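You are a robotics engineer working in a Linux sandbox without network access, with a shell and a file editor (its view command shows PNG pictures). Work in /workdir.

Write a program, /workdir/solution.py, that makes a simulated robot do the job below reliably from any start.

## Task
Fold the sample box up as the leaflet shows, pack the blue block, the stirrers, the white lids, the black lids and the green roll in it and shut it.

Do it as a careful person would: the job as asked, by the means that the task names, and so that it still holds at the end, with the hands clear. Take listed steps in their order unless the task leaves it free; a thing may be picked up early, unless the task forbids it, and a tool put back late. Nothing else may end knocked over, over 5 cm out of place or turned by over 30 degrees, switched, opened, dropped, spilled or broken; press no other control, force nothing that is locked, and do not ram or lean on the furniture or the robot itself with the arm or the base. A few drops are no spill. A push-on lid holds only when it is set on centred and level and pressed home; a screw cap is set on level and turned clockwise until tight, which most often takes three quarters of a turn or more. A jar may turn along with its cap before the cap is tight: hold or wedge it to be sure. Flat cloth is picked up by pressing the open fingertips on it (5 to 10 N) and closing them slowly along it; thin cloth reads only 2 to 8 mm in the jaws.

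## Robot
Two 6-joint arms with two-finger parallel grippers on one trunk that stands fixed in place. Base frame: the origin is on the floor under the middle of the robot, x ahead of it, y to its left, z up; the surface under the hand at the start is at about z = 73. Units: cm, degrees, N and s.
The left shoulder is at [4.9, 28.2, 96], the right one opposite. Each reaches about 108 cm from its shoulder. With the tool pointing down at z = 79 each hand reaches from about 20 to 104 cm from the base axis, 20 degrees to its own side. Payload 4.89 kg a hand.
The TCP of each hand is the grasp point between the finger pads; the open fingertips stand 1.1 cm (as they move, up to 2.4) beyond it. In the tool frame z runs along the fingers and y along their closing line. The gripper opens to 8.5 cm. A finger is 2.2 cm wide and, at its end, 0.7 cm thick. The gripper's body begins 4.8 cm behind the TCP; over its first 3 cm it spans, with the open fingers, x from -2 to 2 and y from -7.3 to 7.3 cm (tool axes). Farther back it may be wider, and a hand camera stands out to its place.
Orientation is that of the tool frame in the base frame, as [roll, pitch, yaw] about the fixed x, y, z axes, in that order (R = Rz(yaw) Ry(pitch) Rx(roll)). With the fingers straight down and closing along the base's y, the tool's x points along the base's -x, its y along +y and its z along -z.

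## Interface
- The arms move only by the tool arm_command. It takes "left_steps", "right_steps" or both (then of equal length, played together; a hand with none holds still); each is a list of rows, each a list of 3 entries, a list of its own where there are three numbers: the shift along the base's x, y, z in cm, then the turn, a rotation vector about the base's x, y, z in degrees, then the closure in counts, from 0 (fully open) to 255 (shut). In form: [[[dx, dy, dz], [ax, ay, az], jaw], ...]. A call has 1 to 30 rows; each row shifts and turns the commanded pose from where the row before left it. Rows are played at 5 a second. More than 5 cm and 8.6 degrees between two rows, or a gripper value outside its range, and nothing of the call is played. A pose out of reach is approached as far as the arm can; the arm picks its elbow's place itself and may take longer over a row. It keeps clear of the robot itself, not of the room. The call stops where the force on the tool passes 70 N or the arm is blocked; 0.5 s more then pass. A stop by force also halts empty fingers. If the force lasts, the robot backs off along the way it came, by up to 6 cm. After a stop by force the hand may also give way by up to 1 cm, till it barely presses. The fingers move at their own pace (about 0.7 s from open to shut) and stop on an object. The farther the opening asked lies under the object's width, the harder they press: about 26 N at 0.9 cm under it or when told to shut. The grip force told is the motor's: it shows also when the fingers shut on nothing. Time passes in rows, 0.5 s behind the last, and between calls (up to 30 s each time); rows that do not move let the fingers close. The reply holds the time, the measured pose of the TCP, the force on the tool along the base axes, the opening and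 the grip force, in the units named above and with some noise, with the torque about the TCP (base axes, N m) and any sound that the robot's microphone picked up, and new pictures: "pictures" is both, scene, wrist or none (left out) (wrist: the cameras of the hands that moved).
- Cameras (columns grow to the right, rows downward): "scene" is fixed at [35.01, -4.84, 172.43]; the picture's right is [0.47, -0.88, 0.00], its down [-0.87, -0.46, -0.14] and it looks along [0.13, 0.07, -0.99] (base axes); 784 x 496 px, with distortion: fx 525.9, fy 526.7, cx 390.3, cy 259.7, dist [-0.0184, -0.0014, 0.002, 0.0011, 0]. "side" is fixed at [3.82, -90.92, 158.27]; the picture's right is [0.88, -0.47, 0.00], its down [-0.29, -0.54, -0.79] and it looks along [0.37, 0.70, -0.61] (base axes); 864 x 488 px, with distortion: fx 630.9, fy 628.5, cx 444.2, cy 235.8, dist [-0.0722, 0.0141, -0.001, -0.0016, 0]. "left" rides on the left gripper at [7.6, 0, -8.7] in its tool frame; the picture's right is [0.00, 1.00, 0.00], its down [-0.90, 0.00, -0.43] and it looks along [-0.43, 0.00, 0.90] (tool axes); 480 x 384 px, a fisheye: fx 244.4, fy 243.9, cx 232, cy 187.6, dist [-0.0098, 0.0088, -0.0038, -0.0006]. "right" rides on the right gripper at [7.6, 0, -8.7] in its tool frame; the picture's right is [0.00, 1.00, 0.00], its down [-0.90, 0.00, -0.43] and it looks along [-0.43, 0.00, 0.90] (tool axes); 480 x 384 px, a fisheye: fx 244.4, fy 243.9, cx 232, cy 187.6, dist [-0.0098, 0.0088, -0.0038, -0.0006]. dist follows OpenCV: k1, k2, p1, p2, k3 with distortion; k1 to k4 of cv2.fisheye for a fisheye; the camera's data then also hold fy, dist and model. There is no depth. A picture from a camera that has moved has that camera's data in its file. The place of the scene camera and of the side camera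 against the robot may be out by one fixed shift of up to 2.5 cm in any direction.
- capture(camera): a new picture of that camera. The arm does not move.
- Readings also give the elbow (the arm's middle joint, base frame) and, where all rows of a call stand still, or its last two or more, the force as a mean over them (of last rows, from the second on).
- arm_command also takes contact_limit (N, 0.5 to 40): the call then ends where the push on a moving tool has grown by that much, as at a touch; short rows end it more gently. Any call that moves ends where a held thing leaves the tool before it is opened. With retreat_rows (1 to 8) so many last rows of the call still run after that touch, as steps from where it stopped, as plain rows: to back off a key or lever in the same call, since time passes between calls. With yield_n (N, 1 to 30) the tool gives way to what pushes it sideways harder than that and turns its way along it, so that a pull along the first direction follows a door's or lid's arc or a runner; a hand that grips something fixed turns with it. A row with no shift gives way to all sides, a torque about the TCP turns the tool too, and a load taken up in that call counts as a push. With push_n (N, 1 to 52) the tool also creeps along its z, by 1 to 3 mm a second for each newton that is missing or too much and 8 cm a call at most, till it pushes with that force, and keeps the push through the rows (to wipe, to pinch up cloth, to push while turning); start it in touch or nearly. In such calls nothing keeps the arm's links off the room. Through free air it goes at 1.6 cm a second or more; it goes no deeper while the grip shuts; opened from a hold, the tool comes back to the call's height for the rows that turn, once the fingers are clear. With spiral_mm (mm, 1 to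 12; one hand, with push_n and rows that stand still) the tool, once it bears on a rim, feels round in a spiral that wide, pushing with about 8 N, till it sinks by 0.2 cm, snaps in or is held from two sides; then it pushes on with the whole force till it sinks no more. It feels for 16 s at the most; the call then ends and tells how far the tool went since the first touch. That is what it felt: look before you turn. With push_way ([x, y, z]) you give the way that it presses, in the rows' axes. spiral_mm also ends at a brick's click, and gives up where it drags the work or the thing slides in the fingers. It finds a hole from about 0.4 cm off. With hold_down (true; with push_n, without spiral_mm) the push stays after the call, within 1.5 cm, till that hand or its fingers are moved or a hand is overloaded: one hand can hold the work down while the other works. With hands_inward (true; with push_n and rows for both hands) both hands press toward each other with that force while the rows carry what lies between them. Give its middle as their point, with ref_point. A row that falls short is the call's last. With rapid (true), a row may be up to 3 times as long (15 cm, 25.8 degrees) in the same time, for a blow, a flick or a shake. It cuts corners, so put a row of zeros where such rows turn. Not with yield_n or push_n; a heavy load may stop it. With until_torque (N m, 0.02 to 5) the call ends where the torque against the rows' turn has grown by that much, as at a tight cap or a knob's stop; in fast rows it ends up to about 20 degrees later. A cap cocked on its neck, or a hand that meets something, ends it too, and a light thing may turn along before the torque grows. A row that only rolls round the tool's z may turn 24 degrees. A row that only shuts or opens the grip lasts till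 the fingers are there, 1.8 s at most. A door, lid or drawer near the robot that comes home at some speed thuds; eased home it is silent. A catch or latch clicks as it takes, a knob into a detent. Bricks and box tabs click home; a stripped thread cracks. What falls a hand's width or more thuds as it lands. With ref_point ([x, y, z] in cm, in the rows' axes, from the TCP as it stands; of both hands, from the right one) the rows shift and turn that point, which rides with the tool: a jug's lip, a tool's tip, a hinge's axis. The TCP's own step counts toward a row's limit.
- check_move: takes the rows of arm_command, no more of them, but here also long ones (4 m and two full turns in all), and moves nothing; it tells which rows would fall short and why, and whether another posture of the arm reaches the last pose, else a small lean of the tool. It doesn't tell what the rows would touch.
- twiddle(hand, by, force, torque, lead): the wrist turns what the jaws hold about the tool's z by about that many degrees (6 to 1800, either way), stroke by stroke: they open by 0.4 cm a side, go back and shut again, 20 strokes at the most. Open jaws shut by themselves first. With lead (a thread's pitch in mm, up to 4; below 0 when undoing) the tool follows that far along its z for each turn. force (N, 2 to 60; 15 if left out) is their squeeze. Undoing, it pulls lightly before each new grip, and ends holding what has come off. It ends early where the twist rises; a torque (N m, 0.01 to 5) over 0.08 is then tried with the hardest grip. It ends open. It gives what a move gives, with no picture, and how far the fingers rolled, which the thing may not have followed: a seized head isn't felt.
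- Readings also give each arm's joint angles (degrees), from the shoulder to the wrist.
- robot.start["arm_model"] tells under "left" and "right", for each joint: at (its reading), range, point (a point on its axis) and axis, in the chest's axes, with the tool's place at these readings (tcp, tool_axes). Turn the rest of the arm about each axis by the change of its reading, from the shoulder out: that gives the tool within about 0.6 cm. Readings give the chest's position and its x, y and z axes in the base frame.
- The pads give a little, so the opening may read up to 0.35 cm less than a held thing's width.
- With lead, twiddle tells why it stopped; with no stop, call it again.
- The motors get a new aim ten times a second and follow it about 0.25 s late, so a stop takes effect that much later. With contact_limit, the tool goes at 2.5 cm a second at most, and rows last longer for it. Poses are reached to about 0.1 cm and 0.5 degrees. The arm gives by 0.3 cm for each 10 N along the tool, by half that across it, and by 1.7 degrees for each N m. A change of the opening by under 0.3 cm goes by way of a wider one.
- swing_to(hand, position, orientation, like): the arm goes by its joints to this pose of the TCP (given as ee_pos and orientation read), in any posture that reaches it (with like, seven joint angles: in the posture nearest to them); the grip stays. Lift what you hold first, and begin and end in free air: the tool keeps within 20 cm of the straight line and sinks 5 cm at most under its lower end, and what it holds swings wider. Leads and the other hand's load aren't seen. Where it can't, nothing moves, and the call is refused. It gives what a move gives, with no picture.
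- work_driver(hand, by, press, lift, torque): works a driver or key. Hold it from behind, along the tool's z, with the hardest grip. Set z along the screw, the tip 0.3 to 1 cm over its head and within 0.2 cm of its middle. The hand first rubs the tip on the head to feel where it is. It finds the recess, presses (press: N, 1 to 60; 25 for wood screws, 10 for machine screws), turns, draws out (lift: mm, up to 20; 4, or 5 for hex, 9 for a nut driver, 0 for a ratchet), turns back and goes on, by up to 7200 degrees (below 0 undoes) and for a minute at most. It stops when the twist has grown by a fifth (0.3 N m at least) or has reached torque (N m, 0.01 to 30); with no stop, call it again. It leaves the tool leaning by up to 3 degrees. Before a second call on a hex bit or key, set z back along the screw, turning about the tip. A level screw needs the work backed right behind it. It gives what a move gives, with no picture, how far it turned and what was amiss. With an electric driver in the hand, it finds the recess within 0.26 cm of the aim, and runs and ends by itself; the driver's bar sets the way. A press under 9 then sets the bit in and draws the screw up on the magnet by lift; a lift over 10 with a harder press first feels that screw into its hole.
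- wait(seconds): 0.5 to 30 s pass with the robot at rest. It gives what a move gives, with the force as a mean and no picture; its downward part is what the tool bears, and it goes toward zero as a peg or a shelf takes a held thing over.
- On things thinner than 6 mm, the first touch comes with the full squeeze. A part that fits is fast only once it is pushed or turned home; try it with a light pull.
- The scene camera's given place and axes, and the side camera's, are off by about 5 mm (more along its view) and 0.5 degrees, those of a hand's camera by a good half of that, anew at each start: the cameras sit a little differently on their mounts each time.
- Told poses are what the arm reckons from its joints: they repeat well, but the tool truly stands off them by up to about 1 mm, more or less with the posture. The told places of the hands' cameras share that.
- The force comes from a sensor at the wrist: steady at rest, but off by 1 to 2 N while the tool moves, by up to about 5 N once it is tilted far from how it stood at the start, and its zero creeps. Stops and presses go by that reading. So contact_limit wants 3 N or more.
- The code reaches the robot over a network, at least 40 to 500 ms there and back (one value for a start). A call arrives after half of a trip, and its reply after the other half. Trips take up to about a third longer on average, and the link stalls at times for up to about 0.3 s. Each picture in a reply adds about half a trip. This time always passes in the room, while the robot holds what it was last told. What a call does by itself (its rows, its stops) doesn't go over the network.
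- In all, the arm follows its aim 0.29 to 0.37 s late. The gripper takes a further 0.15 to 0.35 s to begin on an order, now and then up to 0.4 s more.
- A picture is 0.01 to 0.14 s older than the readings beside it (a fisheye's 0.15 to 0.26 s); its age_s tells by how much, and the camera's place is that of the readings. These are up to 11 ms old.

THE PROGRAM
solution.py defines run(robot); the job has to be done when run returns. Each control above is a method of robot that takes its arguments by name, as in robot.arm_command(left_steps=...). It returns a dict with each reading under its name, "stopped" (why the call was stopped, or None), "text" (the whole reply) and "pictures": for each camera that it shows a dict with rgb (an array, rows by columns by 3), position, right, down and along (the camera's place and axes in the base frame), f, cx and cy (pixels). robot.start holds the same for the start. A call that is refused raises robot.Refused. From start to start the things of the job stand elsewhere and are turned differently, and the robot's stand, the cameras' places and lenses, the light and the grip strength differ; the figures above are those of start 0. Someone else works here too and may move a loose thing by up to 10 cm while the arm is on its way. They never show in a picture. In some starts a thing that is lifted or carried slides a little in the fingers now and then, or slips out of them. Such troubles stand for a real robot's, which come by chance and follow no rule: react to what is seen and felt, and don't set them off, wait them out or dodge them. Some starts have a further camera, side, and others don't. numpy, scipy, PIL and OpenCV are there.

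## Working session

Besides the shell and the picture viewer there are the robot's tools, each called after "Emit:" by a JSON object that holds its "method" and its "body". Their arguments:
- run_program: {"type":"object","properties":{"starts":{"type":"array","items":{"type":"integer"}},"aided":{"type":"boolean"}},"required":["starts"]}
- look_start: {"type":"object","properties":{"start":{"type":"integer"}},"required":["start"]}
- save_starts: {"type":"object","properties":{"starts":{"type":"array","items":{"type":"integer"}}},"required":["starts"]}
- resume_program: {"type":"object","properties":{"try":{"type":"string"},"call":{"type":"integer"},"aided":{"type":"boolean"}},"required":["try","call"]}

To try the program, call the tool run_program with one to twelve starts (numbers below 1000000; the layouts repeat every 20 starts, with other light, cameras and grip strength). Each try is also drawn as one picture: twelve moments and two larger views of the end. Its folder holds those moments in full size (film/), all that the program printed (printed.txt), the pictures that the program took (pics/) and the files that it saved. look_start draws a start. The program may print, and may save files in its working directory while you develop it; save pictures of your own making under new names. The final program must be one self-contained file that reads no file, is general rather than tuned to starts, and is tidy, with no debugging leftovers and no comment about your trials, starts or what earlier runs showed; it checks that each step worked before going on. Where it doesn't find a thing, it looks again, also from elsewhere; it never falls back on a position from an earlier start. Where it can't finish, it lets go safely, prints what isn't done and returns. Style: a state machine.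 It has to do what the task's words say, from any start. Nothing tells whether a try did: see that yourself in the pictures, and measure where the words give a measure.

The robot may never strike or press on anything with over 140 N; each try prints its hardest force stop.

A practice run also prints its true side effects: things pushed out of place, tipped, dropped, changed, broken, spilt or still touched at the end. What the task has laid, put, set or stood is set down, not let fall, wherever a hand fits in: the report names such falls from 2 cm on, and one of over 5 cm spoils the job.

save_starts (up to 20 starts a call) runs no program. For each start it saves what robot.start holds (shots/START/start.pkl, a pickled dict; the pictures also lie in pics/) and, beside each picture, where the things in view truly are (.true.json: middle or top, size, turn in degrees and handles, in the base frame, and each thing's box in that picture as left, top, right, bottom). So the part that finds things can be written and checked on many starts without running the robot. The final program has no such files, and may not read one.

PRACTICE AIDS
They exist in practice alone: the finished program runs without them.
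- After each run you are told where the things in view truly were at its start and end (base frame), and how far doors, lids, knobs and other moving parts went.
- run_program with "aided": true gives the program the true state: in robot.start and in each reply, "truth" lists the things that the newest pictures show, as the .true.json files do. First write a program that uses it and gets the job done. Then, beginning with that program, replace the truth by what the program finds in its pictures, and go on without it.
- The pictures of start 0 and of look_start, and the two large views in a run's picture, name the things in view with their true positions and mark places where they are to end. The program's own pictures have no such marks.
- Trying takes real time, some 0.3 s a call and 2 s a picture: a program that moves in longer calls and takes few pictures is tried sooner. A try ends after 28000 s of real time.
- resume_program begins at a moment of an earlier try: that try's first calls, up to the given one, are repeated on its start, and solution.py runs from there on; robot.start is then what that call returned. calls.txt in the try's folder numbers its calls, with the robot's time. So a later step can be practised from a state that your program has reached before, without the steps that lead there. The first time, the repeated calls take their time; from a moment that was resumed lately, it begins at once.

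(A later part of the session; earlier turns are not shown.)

Emit:
{"method": "run_program", "body": {"starts": [212,213,214,215,216,217,218,219,220,221,224,227]}}

```text
start 212: the program ran to its end; ended at 693 s after 301 calls; force stops 0; side effects: none; picture: runs/047_start212/film.png
truly, at the start (base frame, cm): sample box middle [45.1, 2.3, 73.1], turned -100.0 degrees; blue block middle [65.4, 22.5, 73.8], turned 177.0 degrees; sample box inside top [45.3, 2.3, 73.3], turned -100.0 degrees; stirrers middle [46.8, -19.1, 73.8], turned -60.0 degrees; white lids middle [45.7, 23.5, 73.8], turned -85.0 degrees; black lids middle [61.9, -29.7, 73.8], turned 75.0 degrees; green roll middle [55.3, 21.9, 73.8], turned 41.0 degrees; sample box right back ear middle [52.9, -11.2, 73.1], turned to 0.0 degrees (shut 90.0, open 0.0); sample box right lid wing middle [62.8, -11.8, 73.1], turned to 0.0 degrees (shut 90.0, open 0.0); sample box right side middle [43.1, -9.5, 73.1], turned to 0.0 degrees (shut 90.0, open 0.0); sample box back wall middle [55.0, 0.6, 73.1], turned to -0.0 degrees (shut 90.0, open 0.0); sample box lid middle [64.3, -1.0, 73.1], turned to 0.0 degrees (shut 90.0, open 0.0); rusty wheel middle [44.7, -34.5, 74.1], turned -90.0 degrees; sample box right front ear middle [33.0, -7.8, 73.1], turned to -0.0 degrees (shut 90.0, open 0.0); sample box lid flap middle [73.3, -2.5, 73.1], turned to 0.0 degrees (shut 90.0, open 0.0); folded blue t-shirt middle [53.1, 45.8, 75.9], turned -89.0 degrees
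truly, at the end (base frame, cm): sample box middle [45.9, 2.1, 73.1], turned -98.0 degrees; blue block middle [43.7, 1.7, 74.1], turned -171.0 degrees; sample box inside top [46.0, 2.1, 73.3], turned -98.0 degrees; stirrers middle [44.8, 7.1, 74.1], turned 27.0 degrees; white lids middle [44.2, -3.5, 74.1], turned -133.0 degrees; black lids middle [50.1, 4.8, 74.1], turned 52.0 degrees; green roll middle [49.6, -1.8, 74.1], turned 54.0 degrees; sample box left lid wing middle [47.6, 11.1, 75.9], turned to 92.7 degrees (shut 90.0, open 0.0); sample box left side middle [47.2, 11.6, 75.5], turned to 90.1 degrees (shut 90.0, open 0.0); sample box left back ear middle [54.1, 8.0, 75.5], turned to 89.5 degrees (shut 90.0, open 0.0); sample box right lid wing middle [45.0, -7.1, 75.9], turned to 89.9 degrees (shut 90.0, open 0.0); sample box lid middle [46.6, 2.0, 77.7], turned to 93.9 degrees (shut 90.0, open 0.0); sample box right side middle [44.5, -7.5, 75.5], turned to 89.7 degrees (shut 90.0, open 0.0); sample box right back ear middle [52.1, -5.9, 75.5], turned to 89.9 degrees (shut 90.0, open 0.0); sample box left front ear middle [39.6, 9.8, 75.5], turned to 89.6 degrees (shut 90.0, open 0.0); sample box wall top middle [38.6, 3.2, 77.8], turned to 93.5 degrees (shut 90.0, open 0.0)
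truly, parts that move: sample box right back ear turns from 90 (shut) to 0 (open) degrees: 0 at the start, -51.7 to 168.9 on the way, 89.9 at the end; sample box right lid wing turns from 90 (shut) to 0 (open) degrees: 0 at the start, 0 to 169.7 on the way, 89.9 at the end; sample box right side turns from 90 (shut) to 0 (open) degrees: 0 at the start, 0 to 153.9 on the way, 89.7 at the end; sample box back wall turns from 90 (shut) to 0 (open) degrees: -0 at the start, -0 to 81.9 on the way, 10.4 at the end; sample box lid turns from 90 (shut) to 0 (open) degrees: 0 at the start, -2.4 to 93.9 on the way, 93.9 at the end; sample box right front ear turns from 90 (shut) to 0 (open) degrees: -0 at the start, -51.8 to 156.1 on the way, 89.6 at the end; sample box lid flap turns from 90 (shut) to 0 (open) degrees: 0 at the start, 0 to 139.3 on the way, 85.8 at the end; sample box left side turns from 90 (shut) to 0 (open) degrees: 0 at the start, 0 to 154.3 on the way, 90.1 at the end
The box is folded, packed and shut.

start 213: the program ran to its end; ended at 697 s after 332 calls; force stops 0; side effects: none; picture: runs/047_start213/film.png
truly, at the start (base frame, cm): sample box middle [54.0, 5.8, 73.1], turned -124.0 degrees; blue block middle [76.3, 25.9, 73.8], turned -97.0 degrees; sample box inside top [54.1, 5.7, 73.3], turned -124.0 degrees; stirrers middle [47.1, -12.8, 73.8], turned -175.0 degrees; white lids middle [45.7, 25.8, 73.8], turned -112.0 degrees; black lids middle [45.0, -28.0, 73.8], turned 34.0 degrees; green roll middle [66.6, 24.4, 73.8], turned 65.0 degrees; brass thumb nut middle [62.7, -40.7, 79.9], turned -90.0 degrees; sample box right lid wing middle [64.2, -14.5, 73.1], turned to 0.0 degrees (shut 90.0, open 0.0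); sample box left front ear middle [52.3, 21.5, 73.1], turned to -0.0 degrees (shut 90.0, open 0.0); sample box lid flap middle [77.6, -10.3, 73.1], turned to 0.0 degrees (shut 90.0, open 0.0); rusty wheel middle [54.7, -29.5, 74.1], turned -90.0 degrees; sample box lid middle [70.1, -5.2, 73.1], turned to 0.0 degrees (shut 90.0, open 0.0); yellow bridge middle [62.7, -46.5, 78.6], turned -90.0 degrees; sample box left side middle [60.8, 15.7, 73.1], turned to 0.0 degrees (shut 90.0, open 0.0); sample box inner wall middle [41.3, 14.4, 73.1], turned to -0.0 degrees (shut 90.0, open 0.0)
truly, at the end (base frame, cm): sample box middle [54.9, 6.3, 73.1], turned -121.0 degrees; blue block middle [52.8, 6.8, 74.1], turned 165.0 degrees; sample box inside top [55.0, 6.2, 73.3], turned -121.0 degrees; stirrers middle [56.3, 11.2, 74.1], turned -176.0 degrees; white lids middle [51.5, 1.9, 74.1], turned 148.0 degrees; black lids middle [59.8, 7.1, 74.1], turned -12.0 degrees; green roll middle [57.0, 1.1, 74.1], turned 40.0 degrees; sample box wall top middle [48.6, 10.0, 77.8], turned to 90.7 degrees (shut 90.0, open 0.0); sample box left front ear middle [52.1, 15.8, 75.5], turned to 89.6 degrees (shut 90.0, open 0.0); sample box lid middle [55.4, 5.9, 77.6], turned to 93.9 degrees (shut 90.0, open 0.0); sample box front wall middle [48.3, 10.2, 75.5], turned to 89.4 degrees (shut 90.0, open 0.0); sample box inner wall middle [48.9, 9.8, 75.5], turned to 88.4 degrees (shut 90.0, open 0.0); sample box lid flap middle [49.3, 9.6, 75.4], turned to 85.9 degrees (shut 90.0, open 0.0); sample box left lid wing middle [60.0, 13.9, 75.8], turned to 90.2 degrees (shut 90.0, open 0.0); sample box left side middle [59.9, 14.5, 75.5], turned to 90.3 degrees (shut 90.0, open 0.0);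 rusty wheel middle [54.7, -29.5, 74.1], turned -90.0 degrees
truly, parts that move: sample box right lid wing turns from 90 (shut) to 0 (open) degrees: 0 at the start, 0 to 169.7 on the way, 89.8 at the end; sample box left front ear turns from 90 (shut) to 0 (open) degrees: -0 at the start, -37 to 155.9 on the way, 89.6 at the end; sample box lid flap turns from 90 (shut) to 0 (open) degrees: 0 at the start, 0 to 136 on the way, 85.9 at the end; sample box lid turns from 90 (shut) to 0 (open) degrees: 0 at the start, -2.5 to 94 on the way, 93.9 at the end; sample box left side turns from 90 (shut) to 0 (open) degrees: 0 at the start, 0 to 149.9 on the way, 90.3 at the end; sample box inner wall turns from 90 (shut) to 0 (open) degrees: -0 at the start, -0 to 109 on the way, 88.4 at the end; sample box front wall turns from 90 (shut) to 0 (open) degrees: -0 at the start, -0 to 93.1 on the way, 89.4 at the end; sample box wall top turns from 90 (shut) to 0 (open) degrees: -0 at the start, -0 to 97.7 on the way, 90.7 at the end
CHECK_FOLD: the back wall rests at 0 degrees
The box is folded, packed and shut.

start 214: the program ran to its end; ended at 642 s after 316 calls; force stops 0; side effects: none; picture: runs/047_start214/film.png
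truly, at the start (base frame, cm): sample box middle [44.7, 2.4, 73.1], turned -88.0 degrees; blue block middle [55.0, 22.3, 73.8], turned -165.0 degrees; sample box inside top [44.8, 2.4, 73.3], turned -88.0 degrees; stirrers middle [44.3, -24.6, 73.8], turned -86.0 degrees; white lids middle [41.7, 22.7, 73.8], turned 107.0 degrees; black lids middle [51.0, -18.0, 73.8], turned 159.0 degrees; green roll middle [28.8, 20.7, 73.8], turned 69.0 degrees; sample box right back ear middle [55.0, -9.3, 73.1], turned to 0.0 degrees (shut 90.0, open 0.0); sample box right lid wing middle [64.8, -8.0, 73.1], turned to 0.0 degrees (shut 90.0, open 0.0); sample box right side middle [45.0, -9.6, 73.1], turned to 0.0 degrees (shut 90.0, open 0.0); folded blue t-shirt middle [48.0, 45.8, 75.9], turned -89.0 degrees; sample box back wall middle [54.7, 2.7, 73.1], turned to -0.0 degrees (shut 90.0, open 0.0); folded red t-shirt middle [48.7, 46.1, 73.9], turned -91.0 degrees; sample box lid middle [64.2, 3.0, 73.1], turned to 0.0 degrees (shut 90.0, open 0.0); sample box right front ear middle [34.8, -9.9, 73.1], turned to -0.0 degrees (shut 90.0, open 0.0); sample box lid flap middle [73.2, 3.2, 73.1], turned to 0.0 degrees (shut 90.0, open 0.0)
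truly, at the end (base frame, cm): sample box middle [45.1, 2.5, 73.1], turned -90.0 degrees; blue block middle [43.0, 1.7, 74.1], turned -163.0 degrees; sample box inside top [45.3, 2.5, 73.3], turned -90.0 degrees; stirrers middle [43.4, 7.3, 74.1], turned -144.0 degrees; white lids middle [44.5, -3.4, 74.1], turned 54.0 degrees; black lids middle [48.9, 5.7, 74.1], turned 131.0 degrees; green roll middle [49.4, -0.9, 74.1], turned 92.0 degrees; sample box left lid wing middle [45.5, 11.7, 75.9], turned to 90.4 degrees (shut 90.0, open 0.0); sample box left side middle [45.0, 12.1, 75.5], turned to 89.5 degrees (shut 90.0, open 0.0); sample box left back ear middle [52.4, 9.5, 75.5], turned to 89.4 degrees (shut 90.0, open 0.0); sample box right lid wing middle [45.6, -6.7, 75.9], turned to 91.9 degrees (shut 90.0, open 0.0); sample box lid middle [45.8, 2.5, 77.7], turned to 93.8 degrees (shut 90.0, open 0.0); sample box right side middle [45.2, -7.2, 75.5], turned to 90.3 degrees (shut 90.0, open 0.0); sample box right back ear middle [52.5, -4.5, 75.5], turned to 89.4 degrees (shut 90.0, open 0.0); sample box left front ear middle [37.7, 9.1, 75.5], turned to 89.6 degrees (shut 90.0, open 0.0); sample box wall top middle [37.7, 2.4, 77.9], turned to 83.8 degrees (shut 90.0, open 0.0)
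truly, parts that move: sample box right back ear turns from 90 (shut) to 0 (open) degrees: 0 at the start, -51.5 to 167.9 on the way, 89.4 at the end; sample box right lid wing turns from 90 (shut) to 0 (open) degrees: 0 at the start, 0 to 172 on the way, 91.9 at the end; sample box right side turns from 90 (shut) to 0 (open) degrees: 0 at the start, 0 to 153.9 on the way, 90.3 at the end; sample box back wall turns from 90 (shut) to 0 (open) degrees: -0 at the start, -0 to 81.9 on the way, 10.5 at the end; sample box lid turns from 90 (shut) to 0 (open) degrees: 0 at the start, -2.5 to 93.8 on the way, 93.8 at the end; sample box right front ear turns from 90 (shut) to 0 (open) degrees: -0 at the start, -51.6 to 158.2 on the way, 89.6 at the end; sample box lid flap turns from 90 (shut) to 0 (open) degrees: 0 at the start, 0 to 140.5 on the way, 85.8 at the end; sample box left back ear turns from 90 (shut) to 0 (open) degrees: 0 at the start, -51 to 169 on the way, 89.4 at the end
The box is folded, packed and shut.

start 215: the program ran to its end; ended at 661 s after 301 calls; force stops 0; side effects: none; picture: runs/047_start215/film.png
truly, at the start (base frame, cm): sample box middle [47.2, 4.2, 73.1], turned -63.0 degrees; blue block middle [51.1, 26.5, 73.8], turned 174.0 degrees; sample box inside top [47.3, 4.3, 73.3], turned -63.0 degrees; stirrers middle [38.4, -20.6, 73.8], turned 94.0 degrees; white lids middle [41.2, 23.8, 73.8], turned 107.0 degrees; black lids middle [63.8, -22.8, 73.8], turned -179.0 degrees; green roll middle [33.5, 21.6, 73.8], turned 80.0 degrees; brass thumb nut middle [52.7, -40.7, 79.9], turned -90.0 degrees; sample box right side middle [52.6, -6.5, 73.1], turned to 0.0 degrees (shut 90.0, open 0.0); sample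 box right back ear middle [61.5, -2.0, 73.1], turned to 0.0 degrees (shut 90.0, open 0.0); rusty wheel middle [44.7, -29.5, 74.1], turned -90.0 degrees; sample box left lid wing middle [59.9, 23.0, 73.1], turned to 0.0 degrees (shut 90.0, open 0.0); sample box right front ear middle [43.4, -11.1, 73.1], turned to -0.0 degrees (shut 90.0, open 0.0); leaflet middle [78.6, -46.5, 86.3], turned -90.0 degrees; yellow bridge middle [52.7, -46.5, 78.6], turned -90.0 degrees; sample box right lid wing middle [69.8, 3.4, 73.1], turned to 0.0 degrees (shut 90.0, open 0.0)
truly, at the end (base frame, cm): sample box middle [48.2, 4.3, 73.1], turned -66.0 degrees; blue block middle [46.4, 2.7, 74.1], turned -139.0 degrees; sample box inside top [48.3, 4.4, 73.3], turned -66.0 degrees; stirrers middle [44.7, 8.3, 74.1], turned 59.0 degrees; white lids middle [49.8, -1.3, 74.1], turned 77.0 degrees; black lids middle [50.1, 8.9, 74.1], turned -170.0 degrees; sample box left back ear middle [52.0, 13.7, 75.5], turned to 89.8 degrees (shut 90.0, open 0.0); sample box left lid wing middle [44.8, 12.9, 75.9], turned to 89.8 degrees (shut 90.0, open 0.0); sample box left side middle [44.2, 13.1, 75.5], turned to 89.5 degrees (shut 90.0, open 0.0); sample box lid middle [48.8, 4.6, 77.7], turned to 93.7 degrees (shut 90.0, open 0.0); sample box back wall middle [55.2, 7.5, 75.5], turned to 87.4 degrees (shut 90.0, open 0.0); brass thumb nut middle [52.7, -40.7, 79.9], turned -90.0 degrees; sample box right lid wing middle [52.3, -3.9, 75.9], turned to 91.2 degrees (shut 90.0, open 0.0); sample box right side middle [52.1, -4.5, 75.5], turned to 90.0 degrees (shut 90.0, open 0.0); rusty wheel middle [44.7, -29.5, 74.1], turned -90.0 degrees; sample box right front ear middle [44.2, -4.8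, 75.5], turned to 89.6 degrees (shut 90.0, open 0.0)
truly, parts that move: sample box right side turns from 90 (shut) to 0 (open) degrees: 0 at the start, 0 to 152.8 on the way, 90 at the end; sample box right back ear turns from 90 (shut) to 0 (open) degrees: 0 at the start, -47.8 to 167.6 on the way, 89.9 at the end; sample box left lid wing turns from 90 (shut) to 0 (open) degrees: 0 at the start, -0.3 to 170.2 on the way, 89.8 at the end; sample box right front ear turns from 90 (shut) to 0 (open) degrees: -0 at the start, -47.8 to 154.8 on the way, 89.6 at the end; sample box right lid wing turns from 90 (shut) to 0 (open) degrees: 0 at the start, 0 to 170.4 on the way, 91.2 at the end; sample box left back ear turns from 90 (shut) to 0 (open) degrees: 0 at the start, -60.6 to 168.8 on the way, 89.8 at the end; sample box left side turns from 90 (shut) to 0 (open) degrees: 0 at the start, 0 to 156.5 on the way, 89.5 at the end; sample box back wall turns from 90 (shut) to 0 (open) degrees: -0 at the start, -0 to 87.4 on the way, 87.4 at the end
CHECK_FOLD: the back wall rests at 3 degrees
The box is folded, packed and shut.

start 216: the program ran to its end; ended at 636 s after 312 calls; force stops 0; side effects: none; picture: runs/047_start216/film.png
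truly, at the start (base frame, cm): sample box middle [46.9, 10.2, 73.1], turned -62.0 degrees; blue block middle [77.6, 31.6, 73.8], turned 156.0 degrees; sample box inside top [47.1, 10.3, 73.3], turned -62.0 degrees; stirrers middle [41.7, -14.2, 73.8], turned -95.0 degrees; white lids middle [37.0, 29.1, 73.8], turned -94.0 degrees; black lids middle [61.3, -14.6, 73.8], turned 86.0 degrees; green roll middle [57.2, 33.2, 73.8], turned -42.0 degrees; sample box right side middle [52.5, -0.4, 73.1], turned to 0.0 degrees (shut 90.0, open 0.0); sample box right front ear middle [43.5, -5.2, 73.1], turned to -0.0 degrees (shut 90.0, open 0.0); sample box right back ear middle [61.3, 4.3, 73.1], turned to 0.0 degrees (shut 90.0, open 0.0); rusty wheel middle [44.7, -24.5, 74.1], turned -90.0 degrees; folded blue t-shirt middle [53.1, 55.8, 75.9], turned -89.0 degrees; brass thumb nut middle [52.7, -35.7, 79.9], turned -90.0 degrees; folded red t-shirt middle [53.8, 56.1, 73.9], turned -91.0 degrees; sample box front wall middle [38.0, 5.5, 73.1], turned to -0.0 degrees (shut 90.0, open 0.0); sample box left lid wing middle [59.3, 29.2, 73.1], turned to 0.0 degrees (shut 90.0, open 0.0)
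truly, at the end (base frame, cm): sample box middle [46.1, 10.9, 73.1], turned -56.0 degrees; blue block middle [44.6, 9.3, 74.1], turned -129.0 degrees; sample box inside top [46.3, 11.0, 73.3], turned -56.0 degrees; stirrers middle [41.7, 14.0, 74.1], turned -110.0 degrees; white lids middle [48.6, 5.6, 74.1], turned -130.0 degrees; black lids middle [47.4, 15.7, 74.1], turned 96.0 degrees; green roll middle [51.4, 10.4, 74.1], turned -17.0 degrees; sample box lid middle [46.7, 11.3, 77.8], turned to 93.1 degrees (shut 90.0, open 0.0); sample box left back ear middle [48.3, 20.8, 75.5], turned to 89.8 degrees (shut 90.0, open 0.0); brass thumb nut middle [52.7, -35.7, 79.9], turned -90.0 degrees; sample box back wall middle [52.6, 15.2, 75.5], turned to 87.4 degrees (shut 90.0, open 0.0); sample box left lid wing middle [41.3, 18.7, 76.0], turned to 89.9 degrees (shut 90.0, open 0.0); sample box left side middle [40.7, 18.9, 75.5], turned to 89.7 degrees (shut 90.0, open 0.0); sample box wall top middle [40.1, 6.8, 77.8], turned to 93.4 degrees (shut 90.0, open 0.0); sample box right back ear middle [56.1, 9.2, 75.5], turned to 89.4 degrees (shut 90.0, open 0.0); rusty wheel middle [44.7, -24.5, 74.1], turned -90.0 degrees
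truly, parts that move: sample box right side turns from 90 (shut) to 0 (open) degrees: 0 at the start, 0 to 153.9 on the way, 90.3 at the end; sample box right front ear turns from 90 (shut) to 0 (open) degrees: -0 at the start, -51.6 to 158.6 on the way, 89.6 at the end; sample box right back ear turns from 90 (shut) to 0 (open) degrees: 0 at the start, -51.5 to 167.2 on the way, 89.4 at the end; sample box front wall turns from 90 (shut) to 0 (open) degrees: -0 at the start, -0 to 92.7 on the way, 89.4 at the end; sample box left lid wing turns from 90 (shut) to 0 (open) degrees: 0 at the start, 0 to 170.4 on the way, 89.9 at the end; sample box left back ear turns from 90 (shut) to 0 (open) degrees: 0 at the start, -61.7 to 169.8 on the way, 89.8 at the end; sample box back wall turns from 90 (shut) to 0 (open) degrees: -0 at the start, -0 to 87.4 on the way, 87.4 at the end; sample box left side turns from 90 (shut) to 0 (open) degrees: 0 at the start, 0 to 156.8 on the way, 89.7 at the end
The box is folded, packed and shut.

start 217: the program ran to its end; ended at 605 s after 295 calls; force stops 0; side effects: none; picture: runs/047_start217/film.png
truly, at the start (base frame, cm): sample box middle [40.2, 11.1, 73.1], turned -90.0 degrees; blue block middle [58.0, 29.9, 73.8], turned 24.0 degrees; sample box inside top [40.4, 11.1, 73.3], turned -90.0 degrees; stirrers middle [29.0, -11.6, 73.8], turned -119.0 degrees; white lids middle [30.7, 31.5, 73.8], turned 135.0 degrees; black lids middle [37.4, -11.3, 73.8], turned -86.0 degrees; green roll middle [40.8, 30.5, 73.8], turned 1.0 degrees; folded blue t-shirt middle [43.1, 55.8, 75.9], turned -89.0 degrees; folded red t-shirt middle [43.8, 56.1, 73.9], turned -91.0 degrees; sample box right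 lid wing middle [60.0, 0.1, 73.1], turned to 0.0 degrees (shut 90.0, open 0.0); sample box right back ear middle [50.2, -0.9, 73.1], turned to 0.0 degrees (shut 90.0, open 0.0); sample box right side middle [40.2, -0.9, 73.1], turned to 0.0 degrees (shut 90.0, open 0.0); sample box lid middle [59.7, 11.1, 73.1], turned to 0.0 degrees (shut 90.0, open 0.0); sample box back wall middle [50.2, 11.1, 73.1], turned to -0.0 degrees (shut 90.0, open 0.0); leaflet middle [83.1, 9.5, 86.3], turned -89.0 degrees; sample box lid flap middle [68.8, 11.1, 73.1], turned to 0.0 degrees (shut 90.0, open 0.0)
truly, at the end (base frame, cm): sample box middle [38.8, 11.2, 73.1], turned -91.0 degrees; blue block middle [36.7, 10.5, 74.1], turned 16.0 degrees; sample box inside top [39.0, 11.2, 73.3], turned -91.0 degrees; stirrers middle [37.0, 16.1, 74.1], turned -146.0 degrees; white lids middle [38.0, 5.7, 74.1], turned 65.0 degrees; black lids middle [42.6, 14.8, 74.1], turned -126.0 degrees; green roll middle [42.9, 7.9, 74.1], turned 7.0 degrees; sample box left back ear middle [46.3, 18.1, 75.5], turned to 89.4 degrees (shut 90.0, open 0.0); sample box lid middle [39.5, 11.2, 77.6], turned to 94.5 degrees (shut 90.0, open 0.0); brass thumb nut middle [42.7, -35.7, 79.9], turned -90.0 degrees; sample box back wall middle [46.6, 11.1, 75.5], turned to 87.4 degrees (shut 90.0, open 0.0); sample box left lid wing middle [39.5, 20.4, 75.8], turned to 89.9 degrees (shut 90.0, open 0.0); sample box left side middle [39.0, 20.9, 75.5], turned to 89.7 degrees (shut 90.0, open 0.0); sample box right back ear middle [46.1, 4.1, 75.5], turned to 89.4 degrees (shut 90.0, open 0.0); sample box wall top middle [31.5, 11.4, 77.8], turned to 93.5 degrees (shut 90.0, open 0.0); sample box left front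 ear middle [31.6, 18.1, 75.5], turned to 89.6 degrees (shut 90.0, open 0.0)
truly, parts that move: sample box right lid wing turns from 90 (shut) to 0 (open) degrees: 0 at the start, 0 to 172 on the way, 91.9 at the end; sample box right back ear turns from 90 (shut) to 0 (open) degrees: 0 at the start, -51.2 to 167.9 on the way, 89.4 at the end; sample box right side turns from 90 (shut) to 0 (open) degrees: 0 at the start, 0 to 153.8 on the way, 90 at the end; sample box lid turns from 90 (shut) to 0 (open) degrees: 0 at the start, -2.2 to 94.5 on the way, 94.5 at the end; sample box back wall turns from 90 (shut) to 0 (open) degrees: -0 at the start, -0.1 to 87.4 on the way, 87.4 at the end; sample box lid flap turns from 90 (shut) to 0 (open) degrees: 0 at the start, 0 to 139 on the way, 85.1 at the end; sample box left back ear turns from 90 (shut) to 0 (open) degrees: 0 at the start, -58.1 to 167.7 on the way, 89.4 at the end; sample box left lid wing turns from 90 (shut) to 0 (open) degrees: 0 at the start, -0.1 to 170.3 on the way, 89.9 at the end
The box is folded, packed and shut.

start 218: the program ran to its end; ended at 670 s after 295 calls; force stops 0; side effects: none; picture: runs/047_start218/film.png
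truly, at the start (base frame, cm): sample box middle [46.4, -3.5, 73.1], turned -87.0 degrees; blue block middle [56.1, 13.4, 73.8], turned 178.0 degrees; sample box inside top [46.6, -3.5, 73.3], turned -87.0 degrees; stirrers middle [59.2, -23.9, 73.8], turned -46.0 degrees; white lids middle [26.8, 11.5, 73.8], turned -41.0 degrees; black lids middle [36.9, -32.6, 73.8], turned 174.0 degrees; green roll middle [44.3, 14.4, 73.8], turned 41.0 degrees; sample box left lid wing middle [65.7, 8.4, 73.1], turned to 0.0 degrees (shut 90.0, open 0.0); folded blue t-shirt middle [48.0, 35.8, 75.9], turned -89.0 degrees; folded red t-shirt middle [48.8, 36.1, 73.9], turned -91.0 degrees; sample box left back ear middle [55.8, 9.0, 73.1], turned to 0.0 degrees (shut 90.0, open 0.0); leaflet middle [73.6, -61.5, 86.3], turned -90.0 degrees; sample box right lid wing middle [66.8, -13.5, 73.1], turned to 0.0 degrees (shut 90.0, open 0.0); brass thumb nut middle [47.7, -55.7, 79.9], turned -90.0 degrees; leaflet middle [88.3, -9.2, 86.3], turned -91.0 degrees; sample box right back ear middle [57.0, -15.0, 73.1], turned to 0.0 degrees (shut 90.0, open 0.0)
truly, at the end (base frame, cm): sample box middle [43.9, -3.4, 73.1], turned -85.0 degrees; blue block middle [41.9, -4.3, 74.1], turned -158.0 degrees; sample box inside top [44.1, -3.4, 73.3], turned -85.0 degrees; stirrers middle [42.0, 1.3, 74.1], turned 40.0 degrees; white lids middle [43.7, -9.1, 74.1], turned -90.0 degrees; black lids middle [47.3, 0.1, 74.1], turned 170.0 degrees; green roll middle [48.6, -6.4, 74.1], turned 98.0 degrees; sample box right lid wing middle [45.2, -12.5, 75.9], turned to 91.5 degrees (shut 90.0, open 0.0); sample box right side middle [44.8, -13.0, 75.5], turned to 90.1 degrees (shut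 90.0, open 0.0); sample box right back ear middle [51.9, -9.7, 75.5], turned to 89.4 degrees (shut 90.0, open 0.0); sample box lid middle [44.6, -3.4, 77.7], turned to 94.1 degrees (shut 90.0, open 0.0); sample box left lid wing middle [43.5, 5.8, 75.9], turned to 90.2 degrees (shut 90.0, open 0.0); sample box left side middle [43.0, 6.2, 75.5], turned to 89.6 degrees (shut 90.0, open 0.0); sample box left back ear middle [50.6, 4.3, 75.5], turned to 89.4 degrees (shut 90.0, open 0.0); sample box right front ear middle [37.2, -10.8, 75.5], turned to 89.6 degrees (shut 90.0, open 0.0); sample box wall top middle [36.6, -4.1, 77.9], turned to 83.2 degrees (shut 90.0, open 0.0)
truly, parts that move: sample box left lid wing turns from 90 (shut) to 0 (open) degrees: 0 at the start, 0 to 170.1 on the way, 90.2 at the end; sample box left back ear turns from 90 (shut) to 0 (open) degrees: 0 at the start, -57.6 to 168.5 on the way, 89.4 at the end; sample box right lid wing turns from 90 (shut) to 0 (open) degrees: 0 at the start, -0.3 to 170.3 on the way, 91.5 at the end; sample box right back ear turns from 90 (shut) to 0 (open) degrees: 0 at the start, -54.4 to 166.4 on the way, 89.4 at the end; sample box right side turns from 90 (shut) to 0 (open) degrees: 0 at the start, 0 to 154.7 on the way, 90.1 at the end; sample box left side turns from 90 (shut) to 0 (open) degrees: 0 at the start, 0 to 155.6 on the way, 89.6 at the end; sample box right front ear turns from 90 (shut) to 0 (open) degrees: -0 at the start, -54.5 to 155.6 on the way, 89.6 at the end; sample box back wall turns from 90 (shut) to 0 (open) degrees: -0 at the start, -0.2 to 81.3 on the way, 10.1 at the end
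The box is folded, packed and shut.

start 219: the program ran to its end; ended at 645 s after 315 calls; force stops 0; side effects: none; picture: runs/047_start219/film.png
truly, at the start (base frame, cm): sample box middle [47.3, -1.7, 73.1], turned -67.0 degrees; blue block middle [66.9, 22.0, 73.8], turned 172.0 degrees; sample box inside top [47.5, -1.6, 73.3], turned -67.0 degrees; stirrers middle [33.8, -26.2, 73.8], turned 109.0 degrees; white lids middle [34.1, 18.4, 73.8], turned 12.0 degrees; black lids middle [56.1, -22.9, 73.8], turned -77.0 degrees; green roll middle [42.7, 19.6, 73.8], turned 18.0 degrees; sample box left lid wing middle [61.3, 16.1, 73.1], turned to 0.0 degrees (shut 90.0, open 0.0); sample box left back ear middle [51.9, 13.2, 73.1], turned to 0.0 degrees (shut 90.0, open 0.0); sample box right back ear middle [61.2, -8.9, 73.1], turned to 0.0 degrees (shut 90.0, open 0.0); brass thumb nut middle [52.7, -45.7, 79.9], turned -90.0 degrees; sample box lid middle [65.3, 5.9, 73.1], turned to 0.0 degrees (shut 90.0, open 0.0); leaflet middle [78.6, -51.5, 86.3], turned -90.0 degrees; sample box lid flap middle [73.7, 9.4, 73.1], turned to 0.0 degrees (shut 90.0, open 0.0); folded blue t-shirt middle [53.1, 45.8, 75.9], turned -89.0 degrees; sample box right side middle [52.0, -12.8, 73.1], turned to 0.0 degrees (shut 90.0, open 0.0)
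truly, at the end (base frame, cm): sample box middle [48.1, -1.5, 73.1], turned -70.0 degrees; blue block middle [46.4, -2.8, 74.1], turned -143.0 degrees; sample box inside top [48.3, -1.5, 73.3], turned -70.0 degrees; stirrers middle [44.8, 2.4, 74.1], turned -125.0 degrees; white lids middle [49.4, -7.1, 74.1], turned -15.0 degrees; black lids middle [50.7, 2.7, 74.1], turned -66.0 degrees; green roll middle [53.4, -3.5, 74.1], turned 60.0 degrees; sample box right lid wing middle [51.7, -10.0, 76.0], turned to 91.3 degrees (shut 90.0, open 0.0); sample box right side middle [51.5, -10.6, 75.5], turned to 90.1 degrees (shut 90.0, open 0.0); sample box right front ear middle [43.6, -10.4, 75.5], turned to 89.6 degrees (shut 90.0, open 0.0); sample box left lid wing middle [45.3, 7.2, 76.0], turned to 90.0 degrees (shut 90.0, open 0.0); sample box left back ear middle [52.6, 7.6, 75.5], turned to 89.4 degrees (shut 90.0, open 0.0); sample box wall top middle [41.2, -4.1, 77.8], turned to 93.4 degrees (shut 90.0, open 0.0); sample box left side middle [44.8, 7.5, 75.5], turned to 89.7 degrees (shut 90.0, open 0.0); sample box lid middle [48.8, -1.3, 77.8], turned to 93.1 degrees (shut 90.0, open 0.0); sample box right back ear middle [57.5, -5.5, 75.5], turned to 89.4 degrees (shut 90.0, open 0.0)
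truly, parts that move: sample box left lid wing turns from 90 (shut) to 0 (open) degrees: 0 at the start, -0.1 to 168.8 on the way, 90 at the end; sample box left back ear turns from 90 (shut) to 0 (open) degrees: 0 at the start, -58.1 to 169.3 on the way, 89.4 at the end; sample box right back ear turns from 90 (shut) to 0 (open) degrees: 0 at the start, -49.7 to 166.8 on the way, 89.4 at the end; sample box lid turns from 90 (shut) to 0 (open) degrees: 0 at the start, -2.4 to 93.1 on the way, 93.1 at the end; sample box lid flap turns from 90 (shut) to 0 (open) degrees: 0 at the start, 0 to 141.7 on the way, 86.5 at the end; sample box right side turns from 90 (shut) to 0 (open) degrees: 0 at the start, 0 to 153.3 on the way, 90.1 at the end; sample box right front ear turns from 90 (shut) to 0 (open) degrees: -0 at the start, -49.8 to 155.6 on the way, 89.6 at the end; sample box left side turns from 90 (shut) to 0 (open) degrees: 0 at the start, 0 to 155.7 on the way, 89.7 at the end
CHECK_FOLD: the back wall rests at 4 degrees
The box is folded, packed and shut.

start 220: the program ran to its end; ended at 634 s after 286 calls; force stops 0; side effects: none; picture: runs/047_start220/film.png
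truly, at the start (base frame, cm): sample box middle [42.4, -6.0, 73.1], turned -102.0 degrees; blue block middle [66.7, 11.6, 73.8], turned -81.0 degrees; sample box inside top [42.6, -6.0, 73.3], turned -102.0 degrees; stirrers middle [36.9, -27.6, 73.8], turned 79.0 degrees; white lids middle [37.8, 18.2, 73.8], turned -96.0 degrees; black lids middle [49.9, -29.3, 73.8], turned 23.0 degrees; green roll middle [52.8, 16.1, 73.8], turned -65.0 degrees; sample box left back ear middle [54.7, 3.6, 73.1], turned to 0.0 degrees (shut 90.0, open 0.0); sample box left lid wing middle [64.1, 0.6, 73.1], turned to 0.0 degrees (shut 90.0, open 0.0); sample box right lid wing middle [59.5, -20.9, 73.1], turned to 0.0 degrees (shut 90.0, open 0.0); sample box right back ear middle [49.7, -19.8, 73.1], turned to 0.0 degrees (shut 90.0, open 0.0); sample box left side middle [45.0, 5.7, 73.1], turned to 0.0 degrees (shut 90.0, open 0.0); folded blue t-shirt middle [48.1, 40.8, 75.9], turned -89.0 degrees; folded red t-shirt middle [48.8, 41.1, 73.9], turned -91.0 degrees; sample box lid middle [61.5, -10.1, 73.1], turned to 0.0 degrees (shut 90.0, open 0.0); sample box right side middle [39.9, -17.8, 73.1], turned to 0.0 degrees (shut 90.0, open 0.0)
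truly, at the end (base frame, cm): sample box middle [42.8, -5.9, 73.1], turned -101.0 degrees; blue block middle [40.5, -6.2, 74.1], turned 6.0 degrees; sample box inside top [42.9, -5.9, 73.3], turned -101.0 degrees; stirrers middle [42.4, -0.7, 74.1], turned 24.0 degrees; white lids middle [41.0, -11.3, 74.1], turned -138.0 degrees; black lids middle [47.0, -3.4, 74.1], turned -2.0 degrees; green roll middle [46.4, -10.3, 74.1], turned -54.0 degrees; sample box right back ear middle [48.6, -14.2, 75.5], turned to 89.5 degrees (shut 90.0, open 0.0); sample box right lid wing middle [41.4, -15.0, 75.7], turned to 89.4 degrees (shut 90.0, open 0.0); sample box lid middle [43.4, -6.0, 77.5], turned to 94.1 degrees (shut 90.0, open 0.0); sample box right side middle [40.9, -15.4, 75.5], turned to 89.6 degrees (shut 90.0, open 0.0); sample box back wall middle [50.4, -7.4, 75.5], turned to 88.4 degrees (shut 90.0, open 0.0); sample box left side middle [44.6, 3.6, 75.5], turned to 90.1 degrees (shut 90.0, open 0.0); sample box left lid wing middle [44.9, 3.0, 75.7], turned to 91.8 degrees (shut 90.0, open 0.0); sample box wall top middle [35.6, -4.5, 77.9], turned to 83.5 degrees (shut 90.0, open 0.0); sample box right front ear middle [34.3, -11.1, 75.5], turned to 89.6 degrees (shut 90.0, open 0.0)
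truly, parts that move: sample box left back ear turns from 90 (shut) to 0 (open) degrees: 0 at the start, -56.3 to 167.2 on the way, 89.5 at the end; sample box left lid wing turns from 90 (shut) to 0 (open) degrees: 0 at the start, 0 to 171 on the way, 91.8 at the end; sample box right lid wing turns from 90 (shut) to 0 (open) degrees: 0 at the start, 0 to 172 on the way, 89.4 at the end; sample box right back ear turns from 90 (shut) to 0 (open) degrees: 0 at the start, -60.6 to 167.4 on the way, 89.5 at the end; sample box left side turns from 90 (shut) to 0 (open) degrees: 0 at the start, 0 to 155.2 on the way, 90.1 at the end; sample box lid turns from 90 (shut) to 0 (open) degrees: 0 at the start, -2.4 to 94.1 on the way, 94.1 at the end; sample box right side turns from 90 (shut) to 0 (open) degrees: 0 at the start, 0 to 156.4 on the way, 89.6 at the end; sample box back wall turns from 90 (shut) to 0 (open) degrees: -0 at the start, -0 to 88.4 on the way, 88.4 at the end
The box is folded, packed and shut.

start 221: the program ran to its end; ended at 724 s after 313 calls; force stops 0; side effects: none; picture: runs/047_start221/film.png
truly, at the start (base frame, cm): sample box middle [39.4, 0.8, 73.1], turned -87.0 degrees; blue block middle [57.9, 25.8, 73.8], turned 37.0 degrees; sample box inside top [39.6, 0.8, 73.3], turned -87.0 degrees; stirrers middle [24.6, -20.5, 73.8], turned -88.0 degrees; white lids middle [36.1, 24.6, 73.8], turned -102.0 degrees; black lids middle [51.7, -21.9, 73.8], turned 9.0 degrees; green roll middle [44.0, 21.0, 73.8], turned -144.0 degrees; leaflet middle [68.6, -46.5, 86.3], turned -90.0 degrees; brass thumb nut middle [42.7, -40.7, 79.9], turned -90.0 degrees; sample box right lid wing middle [59.8, -9.0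, 73.1], turned to 0.0 degrees (shut 90.0, open 0.0); sample box right back ear middle [50.0, -10.6, 73.1], turned to 0.0 degrees (shut 90.0, open 0.0); yellow bridge middle [42.7, -46.5, 78.6], turned -90.0 degrees; new wheel middle [42.7, -46.5, 76.9], turned -90.0 degrees; sample box right side middle [40.1, -11.2, 73.1], turned to 0.0 degrees (shut 90.0, open 0.0); rusty wheel middle [34.7, -29.5, 74.1], turned -90.0 degrees; folded blue t-shirt middle [43.1, 50.8, 75.9], turned -89.0 degrees
truly, at the end (base frame, cm): sample box middle [38.2, 0.9, 73.1], turned -88.0 degrees; blue block middle [36.2, 0.2, 74.1], turned 17.0 degrees; sample box inside top [38.4, 1.0, 73.3], turned -88.0 degrees; stirrers middle [36.6, 5.9, 74.1], turned -143.0 degrees; white lids middle [37.7, -4.8, 74.1], turned -154.0 degrees; black lids middle [42.0, 4.5, 74.1], turned -20.0 degrees; green roll middle [42.8, -2.1, 74.1], turned -120.0 degrees; sample box left back ear middle [45.3, 8.2, 75.5], turned to 89.9 degrees (shut 90.0, open 0.0); sample box right back ear middle [45.8, -5.8, 75.5], turned to 90.0 degrees (shut 90.0, open 0.0); sample box left lid wing middle [38.4, 10.2, 75.9], turned to 90.2 degrees (shut 90.0, open 0.0); sample box right lid wing middle [38.9, -8.2, 75.9], turned to 92.6 degrees (shut 90.0, open 0.0); sample box left side middle [37.9, 10.6, 75.5], turned to 89.6 degrees (shut 90.0, open 0.0); sample box right side middle [38.5, -8.7, 75.5], turned to 90.4 degrees (shut 90.0, open 0.0); brass thumb nut middle [42.7, -40.7, 79.9], turned -90.0 degrees; sample box lid middle [38.9, 1.0, 77.7], turned to 93.8 degrees (shut 90.0, open 0.0); sample box back wall middle [46.0, 1.2, 75.5], turned to 87.4 degrees (shut 90.0, open 0.0)
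truly, parts that move: sample box right lid wing turns from 90 (shut) to 0 (open) degrees: 0 at the start, 0 to 172 on the way, 92.6 at the end; sample box right back ear turns from 90 (shut) to 0 (open) degrees: 0 at the start, -56.6 to 167.7 on the way, 90 at the end; sample box right side turns from 90 (shut) to 0 (open) degrees: 0 at the start, 0 to 155.3 on the way, 90.4 at the end; sample box left back ear turns from 90 (shut) to 0 (open) degrees: 0 at the start, -56.3 to 169.3 on the way, 89.9 at the end; sample box left lid wing turns from 90 (shut) to 0 (open) degrees: 0 at the start, 0 to 170 on the way, 90.2 at the end; sample box left side turns from 90 (shut) to 0 (open) degrees: 0 at the start, 0 to 155.2 on the way, 89.6 at the end; sample box back wall turns from 90 (shut) to 0 (open) degrees: -0 at the start, -0.1 to 87.4 on the way, 87.4 at the end; sample box right front ear turns from 90 (shut) to 0 (open) degrees: -0 at the start, -56.7 to 156.1 on the way, 89.6 at the end
The box is folded, packed and shut.

start 224: the program ran to its end; ended at 747 s after 317 calls; force stops 0; side effects: none; picture: runs/047_start224/film.png
truly, at the start (base frame, cm): sample box middle [42.5, 1.1, 73.1], turned -89.0 degrees; blue block middle [62.1, 22.0, 73.8], turned 149.0 degrees; sample box inside top [42.7, 1.1, 73.3], turned -89.0 degrees; stirrers middle [27.8, -20.6, 73.8], turned 146.0 degrees; white lids middle [26.8, 22.0, 73.8], turned -41.0 degrees; black lids middle [47.7, -26.2, 73.8], turned 142.0 degrees; green roll middle [42.0, 21.1, 73.8], turned -106.0 degrees; folded blue t-shirt middle [43.1, 45.8, 75.9], turned -89.0 degrees; sample box right back ear middle [52.6, -10.7, 73.1], turned to 0.0 degrees (shut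 90.0, open 0.0); sample box right lid wing middle [62.5, -9.6, 73.1], turned to 0.0 degrees (shut 90.0, open 0.0); folded red t-shirt middle [43.8, 46.1, 73.9], turned -91.0 degrees; sample box right side middle [42.7, -10.9, 73.1], turned to 0.0 degrees (shut 90.0, open 0.0); sample box left back ear middle [52.3, 13.3, 73.1], turned to 0.0 degrees (shut 90.0, open 0.0); sample box left lid wing middle [62.2, 12.4, 73.1], turned to 0.0 degrees (shut 90.0, open 0.0); brass thumb nut middle [42.7, -45.7, 79.9], turned -90.0 degrees; sample box lid middle [62.0, 1.4, 73.1], turned to 0.0 degrees (shut 90.0, open 0.0)
truly, at the end (base frame, cm): sample box middle [39.2, 1.4, 73.1], turned -90.0 degrees; blue block middle [37.2, 0.9, 74.1], turned -164.0 degrees; sample box inside top [39.3, 1.4, 73.3], turned -90.0 degrees; stirrers middle [37.8, 6.6, 74.1], turned -145.0 degrees; white lids middle [38.5, -4.2, 74.1], turned -95.0 degrees; black lids middle [42.9, 5.1, 74.1], turned 128.0 degrees; green roll middle [43.6, -1.7, 74.1], turned -89.0 degrees; sample box left back ear middle [46.5, 8.4, 75.5], turned to 89.5 degrees (shut 90.0, open 0.0); sample box left lid wing middle [39.7, 10.6, 75.9], turned to 90.1 degrees (shut 90.0, open 0.0); sample box left side middle [39.2, 11.1, 75.5], turned to 89.6 degrees (shut 90.0, open 0.0); sample box right back ear middle [46.5, -5.6, 75.5], turned to 89.4 degrees (shut 90.0, open 0.0); sample box right lid wing middle [39.6, -7.7, 75.9], turned to 92.8 degrees (shut 90.0, open 0.0); sample box right side middle [39.1, -8.2, 75.5], turned to 90.2 degrees (shut 90.0, open 0.0); sample box lid middle [39.9, 1.4, 77.7], turned to 94.0 degrees (shut 90.0, open 0.0); sample box back wall middle [46.9, 1.4, 75.5], turned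 to 87.4 degrees (shut 90.0, open 0.0); sample box left front ear middle [31.9, 8.2, 75.5], turned to 89.6 degrees (shut 90.0, open 0.0)
truly, parts that move: sample box right back ear turns from 90 (shut) to 0 (open) degrees: 0 at the start, -59.4 to 167.3 on the way, 89.4 at the end; sample box right lid wing turns from 90 (shut) to 0 (open) degrees: 0 at the start, 0 to 171.7 on the way, 92.8 at the end; sample box right side turns from 90 (shut) to 0 (open) degrees: 0 at the start, 0 to 156.2 on the way, 90.2 at the end; sample box left back ear turns from 90 (shut) to 0 (open) degrees: 0 at the start, -52 to 169 on the way, 89.5 at the end; sample box left lid wing turns from 90 (shut) to 0 (open) degrees: 0 at the start, 0 to 168.5 on the way, 90.1 at the end; sample box lid turns from 90 (shut) to 0 (open) degrees: 0 at the start, -2.4 to 94 on the way, 94 at the end; sample box left side turns from 90 (shut) to 0 (open) degrees: 0 at the start, 0 to 154 on the way, 89.6 at the end; sample box back wall turns from 90 (shut) to 0 (open) degrees: -0 at the start, -0.2 to 87.4 on the way, 87.4 at the end
PACK: the hand has no hold on the blue block
CHECK_PACK: no blue block at the right place in the box
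The box is folded, packed and shut.

start 227: the program ran to its end; ended at 668 s after 289 calls; force stops 0; side effects: none; picture: runs/047_start227/film.png
truly, at the start (base frame, cm): sample box middle [66.3, -0.8, 73.1], turned 89.0 degrees; blue block middle [68.5, 20.9, 73.8], turned -132.0 degrees; sample box inside top [66.1, -0.8, 73.3], turned 89.0 degrees; stirrers middle [51.4, -21.8, 73.8], turned -169.0 degrees; white lids middle [43.9, 20.6, 73.8], turned 157.0 degrees; black lids middle [63.4, -23.8, 73.8], turned 20.0 degrees; green roll middle [52.2, 19.7, 73.8], turned 37.0 degrees; brass thumb nut middle [57.7, -45.7, 79.9], turned -90.0 degrees; folded blue t-shirt middle [58.0, 45.8, 75.9], turned -89.0 degrees; leaflet middle [83.6, -51.5, 86.3], turned -90.0 degrees; folded red t-shirt middle [58.7, 46.1, 73.9], turned -91.0 degrees; sample box left side middle [66.1, -12.8, 73.1], turned to 0.0 degrees (shut 90.0, open 0.0); sample box left front ear middle [76.4, -12.9, 73.1], turned to -0.0 degrees (shut 90.0, open 0.0); yellow bridge middle [57.7, -51.5, 78.6], turned -90.0 degrees; rusty wheel middle [49.7, -34.5, 74.1], turned -90.0 degrees; new wheel middle [57.7, -51.5, 76.9], turned -90.0 degrees
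truly, at the end (base frame, cm): sample box middle [67.7, -0.3, 73.1], turned 92.0 degrees; blue block middle [69.8, 0.3, 74.1], turned -161.0 degrees; sample box inside top [67.6, -0.3, 73.3], turned 92.0 degrees; stirrers middle [69.3, -5.3, 74.1], turned -143.0 degrees; white lids middle [68.5, 5.4, 74.1], turned 102.0 degrees; black lids middle [64.4, -3.6, 74.1], turned 6.0 degrees; green roll middle [63.5, 3.1, 74.1], turned 60.0 degrees; sample box left back ear middle [60.6, -7.5, 75.5], turned to 89.4 degrees (shut 90.0, open 0.0); sample box right back ear middle [60.2, 6.5, 75.5], turned to 89.4 degrees (shut 90.0, open 0.0); rusty wheel middle [49.7, -34.5, 74.1], turned -90.0 degrees; sample box right lid wing middle [67.1, 8.8, 76.1], turned to 92.6 degrees (shut 90.0, open 0.0); sample box left lid wing middle [67.6, -9.5, 76.1], turned to 90.0 degrees (shut 90.0, open 0.0); sample box right side middle [67.5, 9.4, 75.5], turned to 90.1 degrees (shut 90.0, open 0.0); sample box left side middle [68.0, -10.0, 75.5], turned to 89.5 degrees (shut 90.0, open 0.0); sample box back wall middle [60.0, -0.5, 75.5], turned to 87.3 degrees (shut 90.0, open 0.0); sample box lid middle [67.0, -0.3, 77.9], turned to 92.3 degrees (shut 90.0, open 0.0)
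truly, parts that move: sample box left side turns from 90 (shut) to 0 (open) degrees: 0 at the start, 0 to 152.2 on the way, 89.5 at the end; sample box left front ear turns from 90 (shut) to 0 (open) degrees: -0 at the start, -45.6 to 155.9 on the way, 89.6 at the end; sample box left lid wing turns from 90 (shut) to 0 (open) degrees: 0 at the start, 0 to 172 on the way, 90 at the end; sample box left back ear turns from 90 (shut) to 0 (open) degrees: 0 at the start, -45.6 to 167.9 on the way, 89.4 at the end; sample box right lid wing turns from 90 (shut) to 0 (open) degrees: 0 at the start, 0 to 172 on the way, 92.6 at the end; sample box right back ear turns from 90 (shut) to 0 (open) degrees: 0 at the start, -43.5 to 169 on the way, 89.4 at the end; sample box right side turns from 90 (shut) to 0 (open) degrees: 0 at the start, 0 to 151.6 on the way, 90.1 at the end; sample box lid turns from 90 (shut) to 0 (open) degrees: 0 at the start, -2.7 to 92.8 on the way, 92.3 at the end
The box is folded, packed and shut.
```

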